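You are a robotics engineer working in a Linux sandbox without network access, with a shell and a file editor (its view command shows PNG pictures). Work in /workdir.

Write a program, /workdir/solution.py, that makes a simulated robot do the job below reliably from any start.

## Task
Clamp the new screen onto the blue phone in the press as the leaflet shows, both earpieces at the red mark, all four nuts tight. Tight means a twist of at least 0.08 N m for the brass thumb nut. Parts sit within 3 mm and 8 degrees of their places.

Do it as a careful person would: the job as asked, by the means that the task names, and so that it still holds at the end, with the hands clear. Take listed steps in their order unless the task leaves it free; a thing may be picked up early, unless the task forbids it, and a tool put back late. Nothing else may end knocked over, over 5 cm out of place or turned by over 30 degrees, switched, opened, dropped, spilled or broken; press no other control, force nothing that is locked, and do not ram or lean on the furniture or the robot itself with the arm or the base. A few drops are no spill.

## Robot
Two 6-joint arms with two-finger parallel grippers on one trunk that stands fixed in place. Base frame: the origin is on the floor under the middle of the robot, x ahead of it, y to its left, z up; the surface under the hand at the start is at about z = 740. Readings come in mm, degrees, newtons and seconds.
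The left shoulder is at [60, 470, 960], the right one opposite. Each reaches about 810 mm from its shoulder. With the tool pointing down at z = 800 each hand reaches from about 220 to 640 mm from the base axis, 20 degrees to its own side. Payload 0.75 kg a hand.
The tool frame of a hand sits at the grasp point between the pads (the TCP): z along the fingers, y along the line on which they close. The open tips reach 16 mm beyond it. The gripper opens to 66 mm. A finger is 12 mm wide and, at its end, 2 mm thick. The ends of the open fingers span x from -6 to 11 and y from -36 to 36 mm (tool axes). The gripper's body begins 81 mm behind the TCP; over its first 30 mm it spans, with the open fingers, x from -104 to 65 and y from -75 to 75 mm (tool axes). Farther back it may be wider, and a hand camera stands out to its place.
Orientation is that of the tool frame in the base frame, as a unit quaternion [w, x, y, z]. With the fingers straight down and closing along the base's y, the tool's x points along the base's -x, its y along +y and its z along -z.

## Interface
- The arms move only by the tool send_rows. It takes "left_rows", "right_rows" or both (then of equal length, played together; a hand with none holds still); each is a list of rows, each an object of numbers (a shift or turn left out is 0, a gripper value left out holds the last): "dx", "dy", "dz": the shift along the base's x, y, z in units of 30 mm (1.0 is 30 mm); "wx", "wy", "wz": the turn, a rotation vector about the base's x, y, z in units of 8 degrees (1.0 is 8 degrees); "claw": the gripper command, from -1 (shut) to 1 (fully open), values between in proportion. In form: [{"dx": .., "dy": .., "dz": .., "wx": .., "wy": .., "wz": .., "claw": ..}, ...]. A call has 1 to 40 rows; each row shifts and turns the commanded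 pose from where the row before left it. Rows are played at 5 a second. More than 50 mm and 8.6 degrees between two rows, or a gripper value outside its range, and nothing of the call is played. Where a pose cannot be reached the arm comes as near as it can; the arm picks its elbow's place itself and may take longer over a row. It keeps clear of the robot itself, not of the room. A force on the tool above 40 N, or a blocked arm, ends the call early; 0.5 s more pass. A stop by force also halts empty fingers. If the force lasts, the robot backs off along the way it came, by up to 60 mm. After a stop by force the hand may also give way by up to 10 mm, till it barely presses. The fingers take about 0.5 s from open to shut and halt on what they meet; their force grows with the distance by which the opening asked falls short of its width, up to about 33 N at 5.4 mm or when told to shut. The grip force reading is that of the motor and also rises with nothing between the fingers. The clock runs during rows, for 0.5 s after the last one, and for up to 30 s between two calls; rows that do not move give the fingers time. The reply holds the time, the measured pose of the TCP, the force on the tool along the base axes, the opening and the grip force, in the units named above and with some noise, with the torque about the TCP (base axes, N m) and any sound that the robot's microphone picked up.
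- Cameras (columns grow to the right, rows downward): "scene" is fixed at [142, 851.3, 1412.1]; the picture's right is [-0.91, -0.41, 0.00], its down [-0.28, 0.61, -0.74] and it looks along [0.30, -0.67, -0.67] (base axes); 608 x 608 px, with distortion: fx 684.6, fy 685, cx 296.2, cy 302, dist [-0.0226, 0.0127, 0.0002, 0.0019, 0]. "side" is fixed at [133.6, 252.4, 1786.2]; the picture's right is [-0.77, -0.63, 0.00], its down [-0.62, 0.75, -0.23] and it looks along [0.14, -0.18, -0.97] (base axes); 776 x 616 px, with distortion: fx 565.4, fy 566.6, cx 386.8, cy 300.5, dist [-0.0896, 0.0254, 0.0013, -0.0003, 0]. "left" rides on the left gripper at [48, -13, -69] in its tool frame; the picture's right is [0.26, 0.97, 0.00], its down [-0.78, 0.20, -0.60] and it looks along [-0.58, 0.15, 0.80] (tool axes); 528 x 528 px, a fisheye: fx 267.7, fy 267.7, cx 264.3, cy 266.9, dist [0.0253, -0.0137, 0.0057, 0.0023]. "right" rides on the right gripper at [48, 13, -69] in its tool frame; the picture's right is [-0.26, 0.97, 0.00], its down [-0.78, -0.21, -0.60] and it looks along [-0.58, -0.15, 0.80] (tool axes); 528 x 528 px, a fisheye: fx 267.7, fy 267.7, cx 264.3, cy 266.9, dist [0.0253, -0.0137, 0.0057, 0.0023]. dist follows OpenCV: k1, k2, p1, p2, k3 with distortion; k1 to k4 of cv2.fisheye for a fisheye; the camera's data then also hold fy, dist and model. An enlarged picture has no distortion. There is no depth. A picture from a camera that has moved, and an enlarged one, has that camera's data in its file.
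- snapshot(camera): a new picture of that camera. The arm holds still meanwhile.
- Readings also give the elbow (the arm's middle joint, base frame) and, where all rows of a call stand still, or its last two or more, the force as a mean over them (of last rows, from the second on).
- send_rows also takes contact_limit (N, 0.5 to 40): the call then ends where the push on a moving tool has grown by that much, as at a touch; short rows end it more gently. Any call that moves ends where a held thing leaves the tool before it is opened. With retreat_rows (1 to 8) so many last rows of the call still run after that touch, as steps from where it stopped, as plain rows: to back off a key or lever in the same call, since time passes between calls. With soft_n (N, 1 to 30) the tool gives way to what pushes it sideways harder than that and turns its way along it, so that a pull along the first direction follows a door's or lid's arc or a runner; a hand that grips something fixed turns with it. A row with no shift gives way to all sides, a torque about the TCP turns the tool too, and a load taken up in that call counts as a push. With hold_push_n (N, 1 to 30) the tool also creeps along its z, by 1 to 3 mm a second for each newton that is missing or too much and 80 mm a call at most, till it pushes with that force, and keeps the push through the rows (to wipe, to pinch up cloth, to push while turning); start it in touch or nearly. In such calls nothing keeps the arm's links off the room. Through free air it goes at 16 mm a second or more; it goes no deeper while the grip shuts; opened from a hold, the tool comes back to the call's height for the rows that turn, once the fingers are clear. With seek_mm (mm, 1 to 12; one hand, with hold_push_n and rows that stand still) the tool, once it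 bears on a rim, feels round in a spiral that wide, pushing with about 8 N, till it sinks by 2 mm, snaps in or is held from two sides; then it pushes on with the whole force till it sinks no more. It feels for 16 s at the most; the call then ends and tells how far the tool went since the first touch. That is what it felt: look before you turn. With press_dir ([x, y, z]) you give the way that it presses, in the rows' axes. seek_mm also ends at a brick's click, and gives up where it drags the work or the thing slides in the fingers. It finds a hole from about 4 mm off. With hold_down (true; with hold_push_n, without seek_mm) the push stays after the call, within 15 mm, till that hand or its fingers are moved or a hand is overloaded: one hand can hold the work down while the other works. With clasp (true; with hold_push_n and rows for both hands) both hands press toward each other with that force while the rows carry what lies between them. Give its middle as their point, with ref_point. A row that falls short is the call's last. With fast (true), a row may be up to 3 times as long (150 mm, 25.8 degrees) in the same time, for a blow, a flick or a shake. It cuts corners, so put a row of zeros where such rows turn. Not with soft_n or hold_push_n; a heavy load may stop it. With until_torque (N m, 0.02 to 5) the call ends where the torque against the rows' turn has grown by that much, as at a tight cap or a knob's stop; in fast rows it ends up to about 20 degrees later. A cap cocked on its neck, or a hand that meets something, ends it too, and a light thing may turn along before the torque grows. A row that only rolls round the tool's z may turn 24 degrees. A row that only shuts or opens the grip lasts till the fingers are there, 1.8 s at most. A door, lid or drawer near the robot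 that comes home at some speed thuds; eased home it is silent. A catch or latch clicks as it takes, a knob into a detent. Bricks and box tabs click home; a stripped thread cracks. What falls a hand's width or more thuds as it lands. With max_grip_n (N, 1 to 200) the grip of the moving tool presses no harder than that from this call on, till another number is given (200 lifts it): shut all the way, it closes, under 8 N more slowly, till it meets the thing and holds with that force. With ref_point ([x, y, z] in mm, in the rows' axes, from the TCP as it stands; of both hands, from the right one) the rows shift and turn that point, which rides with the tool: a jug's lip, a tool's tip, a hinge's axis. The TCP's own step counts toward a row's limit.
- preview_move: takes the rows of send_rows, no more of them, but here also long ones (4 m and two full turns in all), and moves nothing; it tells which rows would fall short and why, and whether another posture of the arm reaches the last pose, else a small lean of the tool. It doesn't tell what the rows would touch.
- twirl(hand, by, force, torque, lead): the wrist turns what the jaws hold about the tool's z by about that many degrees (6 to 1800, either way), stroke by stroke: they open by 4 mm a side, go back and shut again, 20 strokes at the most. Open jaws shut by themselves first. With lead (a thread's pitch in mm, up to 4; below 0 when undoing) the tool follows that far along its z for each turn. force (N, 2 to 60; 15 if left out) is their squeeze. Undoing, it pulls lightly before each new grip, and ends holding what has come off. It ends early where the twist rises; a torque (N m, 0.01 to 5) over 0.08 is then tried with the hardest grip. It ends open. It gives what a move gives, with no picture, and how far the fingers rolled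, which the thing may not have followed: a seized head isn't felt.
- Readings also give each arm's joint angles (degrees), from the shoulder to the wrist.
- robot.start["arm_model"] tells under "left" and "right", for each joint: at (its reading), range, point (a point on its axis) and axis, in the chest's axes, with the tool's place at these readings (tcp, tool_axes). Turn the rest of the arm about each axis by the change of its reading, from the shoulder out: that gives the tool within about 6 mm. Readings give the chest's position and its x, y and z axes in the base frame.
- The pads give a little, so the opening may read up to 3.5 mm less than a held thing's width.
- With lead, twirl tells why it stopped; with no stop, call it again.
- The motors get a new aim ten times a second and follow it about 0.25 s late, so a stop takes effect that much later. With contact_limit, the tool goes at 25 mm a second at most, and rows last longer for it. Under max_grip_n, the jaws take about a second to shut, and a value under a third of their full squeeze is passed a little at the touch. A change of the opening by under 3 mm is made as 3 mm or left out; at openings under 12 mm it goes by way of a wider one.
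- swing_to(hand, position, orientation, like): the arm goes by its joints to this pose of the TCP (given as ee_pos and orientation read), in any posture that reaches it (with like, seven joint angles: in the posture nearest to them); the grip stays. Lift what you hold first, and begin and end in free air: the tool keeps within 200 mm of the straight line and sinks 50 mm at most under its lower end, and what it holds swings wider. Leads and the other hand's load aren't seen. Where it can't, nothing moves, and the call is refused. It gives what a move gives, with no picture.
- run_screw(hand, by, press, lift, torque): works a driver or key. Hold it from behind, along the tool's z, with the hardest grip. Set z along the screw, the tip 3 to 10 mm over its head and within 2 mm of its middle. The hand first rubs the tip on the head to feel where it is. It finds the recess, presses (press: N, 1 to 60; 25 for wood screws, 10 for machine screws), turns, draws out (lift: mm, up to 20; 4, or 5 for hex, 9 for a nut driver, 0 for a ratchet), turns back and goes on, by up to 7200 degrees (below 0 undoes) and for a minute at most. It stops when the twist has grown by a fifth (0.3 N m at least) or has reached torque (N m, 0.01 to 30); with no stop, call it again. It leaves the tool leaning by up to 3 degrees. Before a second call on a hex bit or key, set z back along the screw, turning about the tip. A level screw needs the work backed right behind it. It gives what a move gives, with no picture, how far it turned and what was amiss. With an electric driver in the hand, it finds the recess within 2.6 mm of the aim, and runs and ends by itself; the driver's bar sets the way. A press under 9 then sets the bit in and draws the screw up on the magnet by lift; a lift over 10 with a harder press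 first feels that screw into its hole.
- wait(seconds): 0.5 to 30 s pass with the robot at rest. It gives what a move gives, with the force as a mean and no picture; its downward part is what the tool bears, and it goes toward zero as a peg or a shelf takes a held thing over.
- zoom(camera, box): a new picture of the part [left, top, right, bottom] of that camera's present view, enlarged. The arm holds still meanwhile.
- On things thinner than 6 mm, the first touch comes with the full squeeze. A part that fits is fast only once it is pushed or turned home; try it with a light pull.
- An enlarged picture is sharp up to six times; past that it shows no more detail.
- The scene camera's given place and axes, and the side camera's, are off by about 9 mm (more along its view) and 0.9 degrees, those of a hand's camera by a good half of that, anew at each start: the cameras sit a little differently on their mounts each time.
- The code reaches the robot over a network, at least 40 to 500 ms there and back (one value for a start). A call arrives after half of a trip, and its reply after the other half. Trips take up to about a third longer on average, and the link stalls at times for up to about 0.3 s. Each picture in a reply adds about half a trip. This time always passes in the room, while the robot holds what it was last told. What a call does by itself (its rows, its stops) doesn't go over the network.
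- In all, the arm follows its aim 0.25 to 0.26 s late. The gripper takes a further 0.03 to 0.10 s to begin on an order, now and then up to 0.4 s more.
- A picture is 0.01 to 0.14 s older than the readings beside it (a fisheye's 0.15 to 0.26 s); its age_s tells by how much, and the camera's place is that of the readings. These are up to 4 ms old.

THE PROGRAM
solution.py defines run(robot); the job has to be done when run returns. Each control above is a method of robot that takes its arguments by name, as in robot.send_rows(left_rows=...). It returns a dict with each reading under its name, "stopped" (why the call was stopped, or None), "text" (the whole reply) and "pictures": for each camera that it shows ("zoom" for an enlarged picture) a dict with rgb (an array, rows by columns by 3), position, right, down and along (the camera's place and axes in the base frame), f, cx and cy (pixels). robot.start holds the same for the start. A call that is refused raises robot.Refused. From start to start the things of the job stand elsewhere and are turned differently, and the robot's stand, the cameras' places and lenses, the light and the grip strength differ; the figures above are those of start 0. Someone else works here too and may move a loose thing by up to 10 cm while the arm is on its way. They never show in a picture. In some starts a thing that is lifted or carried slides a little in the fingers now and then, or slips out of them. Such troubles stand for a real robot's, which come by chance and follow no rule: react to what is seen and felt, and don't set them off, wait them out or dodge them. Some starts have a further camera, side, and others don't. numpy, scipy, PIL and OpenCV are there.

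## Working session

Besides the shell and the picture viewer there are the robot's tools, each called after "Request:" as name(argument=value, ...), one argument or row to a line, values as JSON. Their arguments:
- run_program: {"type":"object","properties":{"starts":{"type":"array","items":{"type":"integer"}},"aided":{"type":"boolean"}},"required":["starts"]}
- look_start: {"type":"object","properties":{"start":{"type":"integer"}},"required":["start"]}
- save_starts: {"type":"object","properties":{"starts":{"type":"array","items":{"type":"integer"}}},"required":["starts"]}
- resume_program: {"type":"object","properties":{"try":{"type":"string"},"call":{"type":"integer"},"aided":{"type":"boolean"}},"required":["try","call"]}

Start 0 reads:
time_s: 0.0
left_ee_pos: [392.1, 263.1, 997.2]
left_orientation: [-0.009, 0.001, 1.0, 0.005]
left_force: [0.3, -0.3, 0.0]
left_moment: [-0.04, 0.02, -0.03]
left_width: 65.9
left_finger_force: 0.1
left_joint angles: [31.9, 7.9, 0.0, 92.0, 0.0, 81.3, 31.7]
left_elbow: [144.9, 417.0, 1248.9]
right_ee_pos: [286.6, -30.6, 1071.7]
right_orientation: [-0.006, -0.004, 1.0, -0.01]
right_force: [-0.4, -1.1, 0.1]
right_moment: [0.03, 0.03, -0.03]
right_width: 65.9
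right_finger_force: 0.1
right_joint angles: [62.6, 33.0, 0.0, 39.1, 0.2, 109.2, 62.2]
right_elbow: [158.2, -281.0, 1178.8]
chest position: [0.1, -0.2, 960.1]
chest axes: [[1.0, 0.0, 0.0], [0.0, 1.0, 0.0], [0.0, 0.0, 1.0]]
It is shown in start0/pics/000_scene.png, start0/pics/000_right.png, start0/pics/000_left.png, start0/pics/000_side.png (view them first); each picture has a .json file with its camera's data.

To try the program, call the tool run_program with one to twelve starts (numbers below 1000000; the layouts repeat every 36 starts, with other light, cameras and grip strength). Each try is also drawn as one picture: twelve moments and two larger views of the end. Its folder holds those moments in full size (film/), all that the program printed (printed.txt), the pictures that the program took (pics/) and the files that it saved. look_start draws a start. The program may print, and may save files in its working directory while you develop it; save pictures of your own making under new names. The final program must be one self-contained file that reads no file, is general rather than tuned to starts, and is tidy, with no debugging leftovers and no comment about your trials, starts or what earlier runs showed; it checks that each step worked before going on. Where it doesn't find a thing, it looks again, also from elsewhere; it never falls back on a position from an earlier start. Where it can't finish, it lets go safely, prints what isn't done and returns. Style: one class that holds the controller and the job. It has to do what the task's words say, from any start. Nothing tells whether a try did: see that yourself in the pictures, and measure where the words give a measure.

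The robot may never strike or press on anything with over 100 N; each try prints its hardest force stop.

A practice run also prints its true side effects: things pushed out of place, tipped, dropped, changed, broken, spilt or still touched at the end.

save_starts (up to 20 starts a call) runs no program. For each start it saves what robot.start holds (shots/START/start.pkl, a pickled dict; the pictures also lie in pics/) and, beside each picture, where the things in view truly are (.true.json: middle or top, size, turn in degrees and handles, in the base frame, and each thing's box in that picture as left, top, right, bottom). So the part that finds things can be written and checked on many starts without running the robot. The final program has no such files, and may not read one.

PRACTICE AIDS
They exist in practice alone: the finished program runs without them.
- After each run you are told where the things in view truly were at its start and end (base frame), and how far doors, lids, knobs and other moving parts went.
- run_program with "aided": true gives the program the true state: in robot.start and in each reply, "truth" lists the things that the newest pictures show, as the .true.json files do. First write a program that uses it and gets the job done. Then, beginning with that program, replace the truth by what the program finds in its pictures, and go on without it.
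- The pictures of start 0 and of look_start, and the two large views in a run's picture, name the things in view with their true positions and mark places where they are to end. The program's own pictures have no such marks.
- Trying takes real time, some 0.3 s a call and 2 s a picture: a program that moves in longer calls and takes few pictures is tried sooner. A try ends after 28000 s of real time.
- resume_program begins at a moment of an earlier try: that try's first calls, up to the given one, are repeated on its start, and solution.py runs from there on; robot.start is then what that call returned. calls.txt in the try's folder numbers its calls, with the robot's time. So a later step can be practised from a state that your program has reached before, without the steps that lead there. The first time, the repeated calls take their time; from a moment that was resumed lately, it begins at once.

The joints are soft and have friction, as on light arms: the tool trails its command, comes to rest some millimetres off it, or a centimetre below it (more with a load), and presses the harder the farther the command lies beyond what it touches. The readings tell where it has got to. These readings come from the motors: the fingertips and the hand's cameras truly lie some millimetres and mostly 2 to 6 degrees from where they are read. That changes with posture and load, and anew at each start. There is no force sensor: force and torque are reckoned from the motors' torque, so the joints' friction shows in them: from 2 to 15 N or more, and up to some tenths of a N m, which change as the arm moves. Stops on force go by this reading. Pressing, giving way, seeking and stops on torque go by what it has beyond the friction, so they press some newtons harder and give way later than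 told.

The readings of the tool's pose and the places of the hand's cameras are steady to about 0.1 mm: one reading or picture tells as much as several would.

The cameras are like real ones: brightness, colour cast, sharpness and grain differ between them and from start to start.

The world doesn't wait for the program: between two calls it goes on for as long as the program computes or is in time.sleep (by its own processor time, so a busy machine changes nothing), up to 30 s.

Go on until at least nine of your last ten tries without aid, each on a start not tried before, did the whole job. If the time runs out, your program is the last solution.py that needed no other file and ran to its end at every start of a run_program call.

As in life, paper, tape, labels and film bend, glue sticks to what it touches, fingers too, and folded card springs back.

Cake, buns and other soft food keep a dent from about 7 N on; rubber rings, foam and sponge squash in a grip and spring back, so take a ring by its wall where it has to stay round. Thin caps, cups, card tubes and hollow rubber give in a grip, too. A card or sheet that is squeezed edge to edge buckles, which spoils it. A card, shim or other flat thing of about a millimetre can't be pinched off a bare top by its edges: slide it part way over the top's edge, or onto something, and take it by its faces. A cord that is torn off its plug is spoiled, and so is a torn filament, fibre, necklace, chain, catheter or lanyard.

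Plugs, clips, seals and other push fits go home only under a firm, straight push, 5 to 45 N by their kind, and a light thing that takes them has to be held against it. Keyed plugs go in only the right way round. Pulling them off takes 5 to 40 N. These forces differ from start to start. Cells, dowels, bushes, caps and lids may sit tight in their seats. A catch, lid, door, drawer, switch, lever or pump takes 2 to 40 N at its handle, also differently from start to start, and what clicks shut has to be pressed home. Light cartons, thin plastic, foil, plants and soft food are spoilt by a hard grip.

```bash
cd /workdir; ls -laR . | head -60; cat start0/pics/*.json; nproc; free -g; python3 -V
```

```text
.:
total 16
drwxr-xr-x  4 agent agent 4096 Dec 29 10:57 .
drwxr-xr-x 22 root  root  4096 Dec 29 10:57 ..
drwxr-xr-x  2 agent agent 4096 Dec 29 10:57 pics
drwxr-xr-x  3 agent agent 4096 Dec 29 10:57 start0

./pics:
total 8
drwxr-xr-x 2 agent agent 4096 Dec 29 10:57 .
drwxr-xr-x 4 agent agent 4096 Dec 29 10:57 ..

./start0:
total 12
drwxr-xr-x 3 agent agent 4096 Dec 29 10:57 .
drwxr-xr-x 4 agent agent 4096 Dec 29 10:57 ..
drwxr-xr-x 2 agent agent 4096 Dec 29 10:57 pics

./start0/pics:
total 2092
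drwxr-xr-x 2 agent agent   4096 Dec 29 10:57 .
drwxr-xr-x 3 agent agent   4096 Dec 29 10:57 ..
-rw-r--r-- 1 agent agent    270 Jan  1  1970 000_left.json
-rw-r--r-- 1 agent agent 427491 Jan  1  1970 000_left.png
-rw-r--r-- 1 agent agent    274 Jan  1  1970 000_right.json
-rw-r--r-- 1 agent agent 397858 Jan  1  1970 000_right.png
-rw-r--r-- 1 agent agent    275 Jan  1  1970 000_scene.json
-rw-r--r-- 1 agent agent 608674 Jan  1  1970 000_scene.png
-rw-r--r-- 1 agent agent    276 Jan  1  1970 000_side.json
-rw-r--r-- 1 agent agent 672747 Jan  1  1970 000_side.png
{"position": [345.5, 250.4, 1067.1], "right": [-0.2535, 0.9673, 0.0159], "down": [0.7879, 0.1968, 0.5836], "along": [0.5613, 0.1604, -0.8119], "f": 267.7, "cx": 264.3, "cy": 266.9, "fy": 267.7, "dist": [0.0253, -0.0137, 0.0057, 0.0023], "model": "fisheye", "age_s": 0.2}{"position": [239.8, -18.0, 1142.3], "right": [0.2484, 0.9684, -0.0216], "down": [0.7856, -0.1883, 0.5894], "along": [0.5667, -0.1633, -0.8076], "f": 267.7, "cx": 264.3, "cy": 266.9, "fy": 267.7, "dist": [0.0253, -0.0137, 0.0057, 0.0023], "model": "fisheye", "age_s": 0.205}{"position": [142.0, 851.3, 1412.1], "right": [-0.9114, -0.4114, 0.0], "down": [-0.2774, 0.6146, -0.7385], "along": [0.3038, -0.6731, -0.6743], "f": 684.6, "cx": 296.2, "cy": 302.0, "fy": 685.0, "dist": [-0.0226, 0.0127, 0.0002, 0.0019, 0], "model": "radial", "age_s": 0.073}{"position": [133.6, 252.4, 1786.2], "right": [-0.7737, -0.6335, 0.0], "down": [-0.6168, 0.7533, -0.2283], "along": [0.1446, -0.1766, -0.9736], "f": 565.4, "cx": 386.8, "cy": 300.5, "fy": 566.6, "dist": [-0.0896, 0.0254, 0.0013, -0.0003, 0], "model": "radial", "age_s": 0.097}2
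               total        used        free      shared  buff/cache   available
Mem:               3           0           3           0           0           3
Swap:              0           0           0
Python 3.13.15
```

View /workdir/start0/pics/000_scene.png

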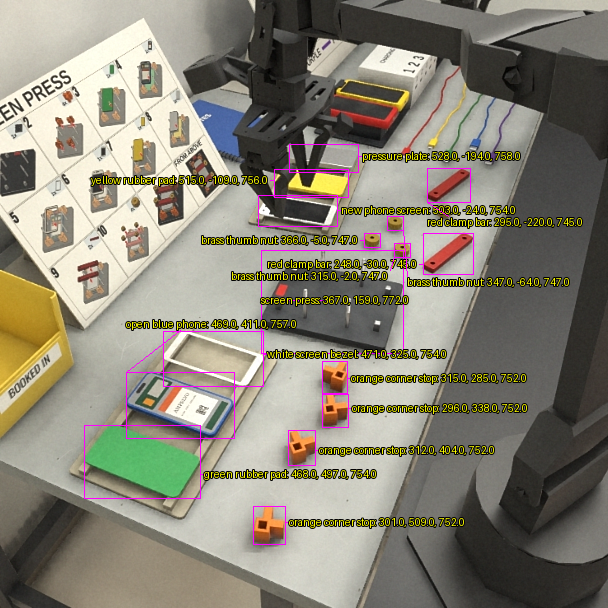

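View /workdir/start0/pics/000_right.png

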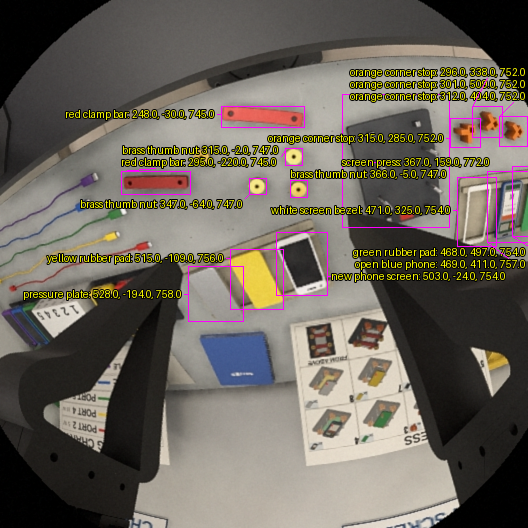

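View /workdir/start0/pics/000_left.png

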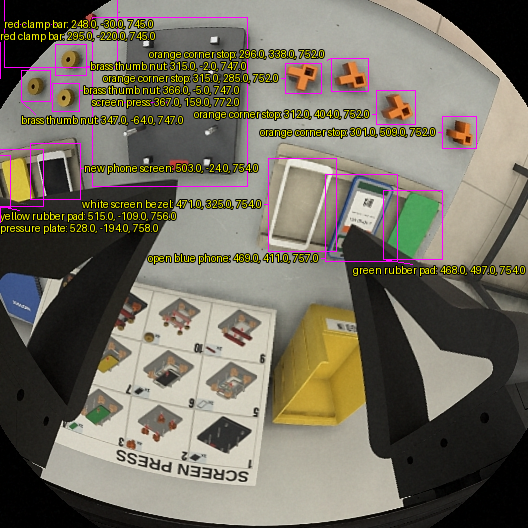

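View /workdir/start0/pics/000_side.png

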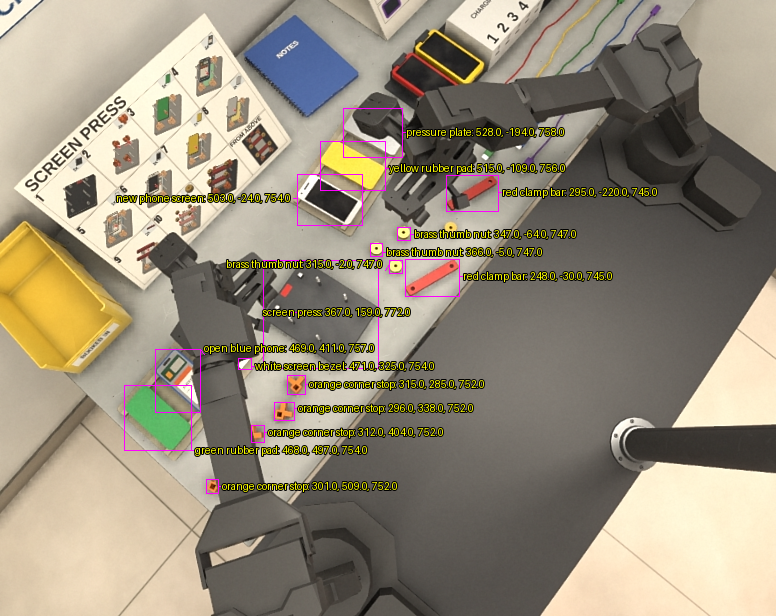

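Request:
save_starts(
  starts=[0,1,2,3,4,5,6,7,8,9,10,11,12,13,14,15,16,17],
)

```text
shots/0: start.pkl, pics/000_scene.true.json, pics/000_right.true.json, pics/000_left.true.json, pics/000_side.true.json
shots/1: start.pkl, pics/000_scene.true.json, pics/000_right.true.json, pics/000_left.true.json, pics/000_side.true.json
shots/2: start.pkl, pics/000_scene.true.json, pics/000_right.true.json, pics/000_left.true.json, pics/000_side.true.json
shots/3: start.pkl, pics/000_scene.true.json, pics/000_right.true.json, pics/000_left.true.json, pics/000_side.true.json
shots/4: start.pkl, pics/000_scene.true.json, pics/000_right.true.json, pics/000_left.true.json, pics/000_side.true.json
shots/5: start.pkl, pics/000_scene.true.json, pics/000_right.true.json, pics/000_left.true.json, pics/000_side.true.json
shots/6: start.pkl, pics/000_scene.true.json, pics/000_right.true.json, pics/000_left.true.json, pics/000_side.true.json
shots/7: start.pkl, pics/000_scene.true.json, pics/000_right.true.json, pics/000_left.true.json, pics/000_side.true.json
shots/8: start.pkl, pics/000_scene.true.json, pics/000_right.true.json, pics/000_left.true.json, pics/000_side.true.json
shots/9: start.pkl, pics/000_scene.true.json, pics/000_right.true.json, pics/000_left.true.json, pics/000_side.true.json
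shots/10: start.pkl, pics/000_scene.true.json, pics/000_right.true.json, pics/000_left.true.json, pics/000_side.true.json
shots/11: start.pkl, pics/000_scene.true.json, pics/000_right.true.json, pics/000_left.true.json, pics/000_side.true.json
shots/12: start.pkl, pics/000_scene.true.json, pics/000_right.true.json, pics/000_left.true.json, pics/000_side.true.json
shots/13: start.pkl, pics/000_scene.true.json, pics/000_right.true.json, pics/000_left.true.json, pics/000_side.true.json
shots/14: start.pkl, pics/000_scene.true.json, pics/000_right.true.json, pics/000_left.true.json, pics/000_side.true.json
shots/15: start.pkl, pics/000_scene.true.json, pics/000_right.true.json, pics/000_left.true.json, pics/000_side.true.json
shots/16: start.pkl, pics/000_scene.true.json, pics/000_right.true.json, pics/000_left.true.json, pics/000_side.true.json
shots/17: start.pkl, pics/000_scene.true.json, pics/000_right.true.json, pics/000_left.true.json, pics/000_side.true.json
```

```bash
cd /workdir; ls shots shots/0 shots/0/* | head -80; cat shots/0/pics/*scene.true.json
```

```text
shots/0/start.pkl

shots:
0
1
10
11
12
13
14
15
16
17
2
3
4
5
6
7
8
9

shots/0:
pics
start.pkl

shots/0/pics:
000_left.json
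000_left.png
000_left.true.json
000_right.json
000_right.png
000_right.true.json
000_scene.json
000_scene.png
000_scene.true.json
000_side.json
000_side.png
000_side.true.json
{"time_s": 0.0, "things": [{"name": "screen press", "centre": [367.0, 159.0, 772.0], "size": [136.0, 176.0, 65.0], "yaw": -83.0, "tilt": 0, "foot_top_z": [740.0, 805.0], "box": [261, 250, 403, 353]}, {"name": "orange corner stop", "centre": [312.0, 404.0, 752.0], "size": [30.0, 30.0, 24.0], "yaw": 45.0, "tilt": 0, "foot_top_z": [740.0, 764.0], "box": [288, 430, 315, 465]}, {"name": "orange corner stop", "centre": [301.0, 509.0, 752.0], "size": [30.0, 30.0, 24.0], "yaw": 17.0, "tilt": 0, "foot_top_z": [740.0, 764.0], "box": [253, 506, 285, 544]}, {"name": "orange corner stop", "centre": [296.0, 338.0, 752.0], "size": [30.0, 30.0, 24.0], "yaw": 31.0, "tilt": 0, "foot_top_z": [740.0, 764.0], "box": [322, 394, 348, 427]}, {"name": "orange corner stop", "centre": [315.0, 285.0, 752.0], "size": [30.0, 30.0, 24.0], "yaw": 89.0, "tilt": 0, "foot_top_z": [740.0, 764.0], "box": [322, 361, 347, 393]}, {"name": "green rubber pad", "centre": [468.0, 497.0, 754.0], "size": [58.0, 123.0, 3.0], "yaw": -89.0, "tilt": 0, "foot_top_z": [753.0, 756.0], "box": [84, 425, 200, 498]}, {"name": "open blue phone", "centre": [469.0, 411.0, 757.0], "size": [58.0, 123.0, 8.0], "yaw": -89.0, "tilt": 0, "foot_top_z": [753.0, 760.0], "box": [126, 372, 234, 438]}, {"name": "white screen bezel", "centre": [471.0, 325.0, 754.0], "size": [58.0, 123.0, 2.0], "yaw": -89.0, "tilt": 0, "foot_top_z": [753.0, 755.0], "box": [163, 331, 263, 386]}, {"name": "new phone screen", "centre": [503.0, -24.0, 754.0], "size": [58.0, 123.0, 3.0], "yaw": -82.0, "tilt": 0, "foot_top_z": [753.0, 756.0], "box": [258, 195, 337, 226]}, {"name": "yellow rubber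 pad", "centre": [515.0, -109.0, 756.0], "size": [58.0, 123.0, 6.0], "yaw": -82.0, "tilt": 0, "foot_top_z": [753.0, 759.0], "box": [274, 169, 348, 197]}, {"name": "pressure plate", "centre": [528.0, -194.0, 758.0], "size": [58.0, 123.0, 10.0], "yaw": -82.0, "tilt": 0, "foot_top_z": [753.0, 763.0], "box": [289, 144, 358, 172]}, {"name": "red clamp bar", "centre": [248.0, -30.0, 745.0], "size": [112.0, 20.0, 10.0], "yaw": -110.0, "tilt": 0, "foot_top_z": [740.0, 750.0], "box": [423, 233, 473, 274]}, {"name": "red clamp bar", "centre": [295.0, -220.0, 745.0], "size": [112.0, 20.0, 10.0], "yaw": -108.0, "tilt": 0, "foot_top_z": [740.0, 750.0], "box": [427, 168, 470, 202]}, {"name": "brass thumb nut", "centre": [315.0, -2.0, 747.0], "size": [24.0, 24.0, 14.0], "yaw": -62.0, "tilt": 0, "foot_top_z": [740.0, 754.0], "box": [394, 243, 410, 257]}, {"name": "brass thumb nut", "centre": [366.0, -5.0, 747.0], "size": [24.0, 24.0, 14.0], "yaw": -130.0, "tilt": 0, "foot_top_z": [740.0, 754.0], "box": [364, 233, 380, 247]}, {"name": "brass thumb nut", "centre": [347.0, -64.0, 747.0], "size": [24.0, 24.0, 14.0], "yaw": 68.0, "tilt": 0, "foot_top_z": [740.0, 754.0], "box": [387, 216, 403, 230]}]}
```

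```bash
cd /workdir; cat > /tmp/a.py <<'E'
import pickle,json,numpy as np
s=pickle.load(open('shots/0/start.pkl','rb'))
def show(d,ind=0):
    for k,v in d.items():
        if isinstance(v,dict):
            print(' '*ind+k+':');show(v,ind+2)
        elif isinstance(v,np.ndarray) and v.size>30: print(' '*ind+k,v.shape,v.dtype)
        else: print(' '*ind+k,repr(v)[:1500])
show(s)
E
python3 /tmp/a.py; cat shots/0/pics/*side.true.json; python3 -c "
import cv2,scipy,numpy;print(cv2.__version__,scipy.__version__,numpy.__version__)"; pip list 2>/dev/null
```

```text
stopped None
text 'time_s: 0.0\nleft_ee_pos: [392.1, 263.1, 997.2]\nleft_orientation: [-0.009, 0.001, 1.0, 0.005]\nleft_force: [0.3, -0.3, 0.0]\nleft_moment: [-0.04, 0.02, -0.03]\nleft_width: 65.9\nleft_finger_force: 0.1\nleft_joint angles: [31.9, 7.9, 0.0, 92.0, 0.0, 81.3, 31.7]\nleft_elbow: [144.9, 417.0, 1248.9]\nright_ee_pos: [286.6, -30.6, 1071.7]\nright_orientation: [-0.006, -0.004, 1.0, -0.01]\nright_force: [-0.4, -1.1, 0.1]\nright_moment: [0.03, 0.03, -0.03]\nright_width: 65.9\nright_finger_force: 0.1\nright_joint angles: [62.6, 33.0, 0.0, 39.1, 0.2, 109.2, 62.2]\nright_elbow: [158.2, -281.0, 1178.8]\nchest position: [0.1, -0.2, 960.1]\nchest axes: [[1.0, 0.0, 0.0], [0.0, 1.0, 0.0], [0.0, 0.0, 1.0]]'
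time_s 0.0
left_ee_pos [392.1, 263.1, 997.2]
left_orientation [-0.009, 0.001, 1.0, 0.005]
left_force [0.3, -0.3, 0.0]
left_moment [-0.04, 0.02, -0.03]
left_width 65.9
left_finger_force 0.1
left_joint angles [31.9, 7.9, 0.0, 92.0, 0.0, 81.3, 31.7]
left_elbow [144.9, 417.0, 1248.9]
right_ee_pos [286.6, -30.6, 1071.7]
right_orientation [-0.006, -0.004, 1.0, -0.01]
right_force [-0.4, -1.1, 0.1]
right_moment [0.03, 0.03, -0.03]
right_width 65.9
right_finger_force 0.1
right_joint angles [62.6, 33.0, 0.0, 39.1, 0.2, 109.2, 62.2]
right_elbow [158.2, -281.0, 1178.8]
chest position [0.1, -0.2, 960.1]
chest axes [[1.0, 0.0, 0.0], [0.0, 1.0, 0.0], [0.0, 0.0, 1.0]]
pictures:
  scene:
    position array([ 142. ,  851.3, 1412.1])
    right array([-0.9114, -0.4114,  0.    ])
    down array([-0.2774,  0.6146, -0.7385])
    along array([ 0.3038, -0.6731, -0.6743])
    f 684.6
    cx 296.2
    cy 302.0
    fy 685.0
    dist array([-0.0226,  0.0127,  0.0002,  0.0019,  0.    ])
    model 'radial'
    age_s 0.073
    rgb (608, 608, 3) uint8
  right:
    position array([ 239.8,  -18. , 1142.3])
    right array([ 0.2484,  0.9684, -0.0216])
    down array([ 0.7856, -0.1883,  0.5894])
    along array([ 0.5667, -0.1633, -0.8076])
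    f 267.7
    cx 264.3
    cy 266.9
    fy 267.7
    dist array([ 0.0253, -0.0137,  0.0057,  0.0023])
    model 'fisheye'
    age_s 0.205
    rgb (528, 528, 3) uint8
  left:
    position array([ 345.5,  250.4, 1067.1])
    right array([-0.2535,  0.9673,  0.0159])
    down array([0.7879, 0.1968, 0.5836])
    along array([ 0.5613,  0.1604, -0.8119])
    f 267.7
    cx 264.3
    cy 266.9
    fy 267.7
    dist array([ 0.0253, -0.0137,  0.0057,  0.0023])
    model 'fisheye'
    age_s 0.2
    rgb (528, 528, 3) uint8
  side:
    position array([ 133.6,  252.4, 1786.2])
    right array([-0.7737, -0.6335,  0.    ])
    down array([-0.6168,  0.7533, -0.2283])
    along array([ 0.1446, -0.1766, -0.9736])
    f 565.4
    cx 386.8
    cy 300.5
    fy 566.6
    dist array([-0.0896,  0.0254,  0.0013, -0.0003,  0.    ])
    model 'radial'
    age_s 0.097
    rgb (616, 776, 3) uint8
arm_model:
  left:
    at [31.91, 7.92, 0.0, 92.03, 0.03, 81.31, 31.71]
    range [[-175.0, 175.0], [-104.0, 70.0], [0.0, 0.0], [2.0, 178.0], [-175.0, 175.0], [-105.0, 126.0], [-175.0, 175.0]]
    point [[60.0, 470.0, -48.0], [60.0, 470.0, 0.0], [60.0, 470.0, 0.0], [145.2, 417.0, 288.9], [312.4, 312.8, 254.4], [396.0, 260.8, 237.1], [394.0, 261.9, 132.4]]
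    axis [[0.0, 0.0, -1.0], [0.5286, 0.8488, 0.0], [0.0, 0.0, 0.0], [0.5286, 0.8488, 0.0], [-0.8361, 0.5207, 0.1727], [0.5286, 0.8489, -0.0005], [0.0189, -0.0112, 0.9998]]
    slides [False, False, False, False, False, False, False]
    tcp [392.3, 263.0, 37.4]
    tool_axes [[-0.9998, 0.0025, 0.0182], [0.0028, 0.9999, 0.0112], [-0.0181, 0.0112, -0.9998]]
  right:
    at [62.63, 32.98, 0.0, 39.13, 0.2, 109.2, 62.21]
    range [[-175.0, 175.0], [-104.0, 70.0], [0.0, 0.0], [2.0, 178.0], [-175.0, 175.0], [-105.0, 126.0], [-175.0, 175.0]]
    point [[60.0, -470.0, -48.1], [60.0, -470.0, 0.0], [60.0, -470.0, 0.0], [158.0, -280.6, 219.2], [245.6, -111.6, 280.7], [289.3, -27.1, 311.4], [287.9, -29.0, 206.7]]
    axis [[0.0, 0.0, 1.0], [-0.8881, 0.4597, 0.0], [0.0, 0.0, 0.0], [-0.8881, 0.4597, 0.0], [0.4375, 0.8451, 0.3072], [-0.8885, 0.4588, 0.0033], [-0.0134, -0.0188, -0.9997]]
    slides [False, False, False, False, False, False, False]
    tcp [286.7, -30.8, 111.7]
    tool_axes [[-0.9999, -0.0076, 0.0128], [-0.0078, 0.9998, -0.0187], [-0.0126, -0.0188, -0.9997]]
{"time_s": 0.0, "things": [{"name": "screen press", "centre": [367.0, 159.0, 772.0], "size": [136.0, 176.0, 65.0], "yaw": -83.0, "tilt": 0, "foot_top_z": [740.0, 805.0], "box": [263, 260, 378, 368]}, {"name": "orange corner stop", "centre": [312.0, 404.0, 752.0], "size": [30.0, 30.0, 24.0], "yaw": 45.0, "tilt": 0, "foot_top_z": [740.0, 764.0], "box": [251, 425, 264, 442]}, {"name": "orange corner stop", "centre": [301.0, 509.0, 752.0], "size": [30.0, 30.0, 24.0], "yaw": 17.0, "tilt": 0, "foot_top_z": [740.0, 764.0], "box": [206, 479, 218, 493]}, {"name": "orange corner stop", "centre": [296.0, 338.0, 752.0], "size": [30.0, 30.0, 24.0], "yaw": 31.0, "tilt": 0, "foot_top_z": [740.0, 764.0], "box": [274, 402, 294, 420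]}, {"name": "orange corner stop", "centre": [315.0, 285.0, 752.0], "size": [30.0, 30.0, 24.0], "yaw": 89.0, "tilt": 0, "foot_top_z": [740.0, 764.0], "box": [287, 375, 305, 394]}, {"name": "green rubber pad", "centre": [468.0, 497.0, 754.0], "size": [58.0, 123.0, 3.0], "yaw": -89.0, "tilt": 0, "foot_top_z": [753.0, 756.0], "box": [124, 385, 191, 450]}, {"name": "open blue phone", "centre": [469.0, 411.0, 757.0], "size": [58.0, 123.0, 8.0], "yaw": -89.0, "tilt": 0, "foot_top_z": [753.0, 760.0], "box": [155, 349, 200, 412]}, {"name": "white screen bezel", "centre": [471.0, 325.0, 754.0], "size": [58.0, 123.0, 2.0], "yaw": -89.0, "tilt": 0, "foot_top_z": [753.0, 755.0], "box": [238, 358, 251, 369]}, {"name": "new phone screen", "centre": [503.0, -24.0, 754.0], "size": [58.0, 123.0, 3.0], "yaw": -82.0, "tilt": 0, "foot_top_z": [753.0, 756.0], "box": [297, 174, 362, 225]}, {"name": "yellow rubber pad", "centre": [515.0, -109.0, 756.0], "size": [58.0, 123.0, 6.0], "yaw": -82.0, "tilt": 0, "foot_top_z": [753.0, 759.0], "box": [320, 141, 385, 190]}, {"name": "pressure plate", "centre": [528.0, -194.0, 758.0], "size": [58.0, 123.0, 10.0], "yaw": -82.0, "tilt": 0, "foot_top_z": [753.0, 763.0], "box": [343, 108, 402, 157]}, {"name": "red clamp bar", "centre": [248.0, -30.0, 745.0], "size": [112.0, 20.0, 10.0], "yaw": -110.0, "tilt": 0, "foot_top_z": [740.0, 750.0], "box": [405, 259, 459, 296]}, {"name": "red clamp bar", "centre": [295.0, -220.0, 745.0], "size": [112.0, 20.0, 10.0], "yaw": -108.0, "tilt": 0, "foot_top_z": [740.0, 750.0], "box": [446, 175, 498, 211]}, {"name": "brass thumb nut", "centre": [315.0, -2.0, 747.0], "size": [24.0, 24.0, 14.0], "yaw": -62.0, "tilt": 0, "foot_top_z": [740.0, 754.0], "box": [389, 260, 402, 273]}, {"name": "brass thumb nut", "centre": [366.0,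 -5.0, 747.0], "size": [24.0, 24.0, 14.0], "yaw": -130.0, "tilt": 0, "foot_top_z": [740.0, 754.0], "box": [370, 243, 382, 256]}, {"name": "brass thumb nut", "centre": [347.0, -64.0, 747.0], "size": [24.0, 24.0, 14.0], "yaw": 68.0, "tilt": 0, "foot_top_z": [740.0, 754.0], "box": [397, 227, 410, 240]}]}4.12.0 1.16.1 2.3.5
```

```bash
cd /workdir; cat > /tmp/m.py <<'E'
import cv2,numpy as np
ims=[cv2.imread(f'shots/{i}/pics/000_scene.png') for i in range(18)]
print([im.shape for im in ims])
ims=[cv2.resize(im,(600,600)) for im in ims]
for k in range(3):
    cv2.imwrite(f'/tmp/m{k}.png',np.vstack([np.hstack(ims[k*6+r*3:k*6+r*3+3]) for r in range(2)]))
E
python3 /tmp/m.py
```

```text
[(608, 608, 3), (608, 608, 3), (608, 608, 3), (608, 608, 3), (608, 608, 3), (608, 608, 3), (608, 608, 3), (608, 608, 3), (608, 608, 3), (608, 608, 3), (608, 608, 3), (608, 608, 3), (608, 608, 3), (608, 608, 3), (608, 608, 3), (608, 608, 3), (608, 608, 3), (608, 608, 3)]
```

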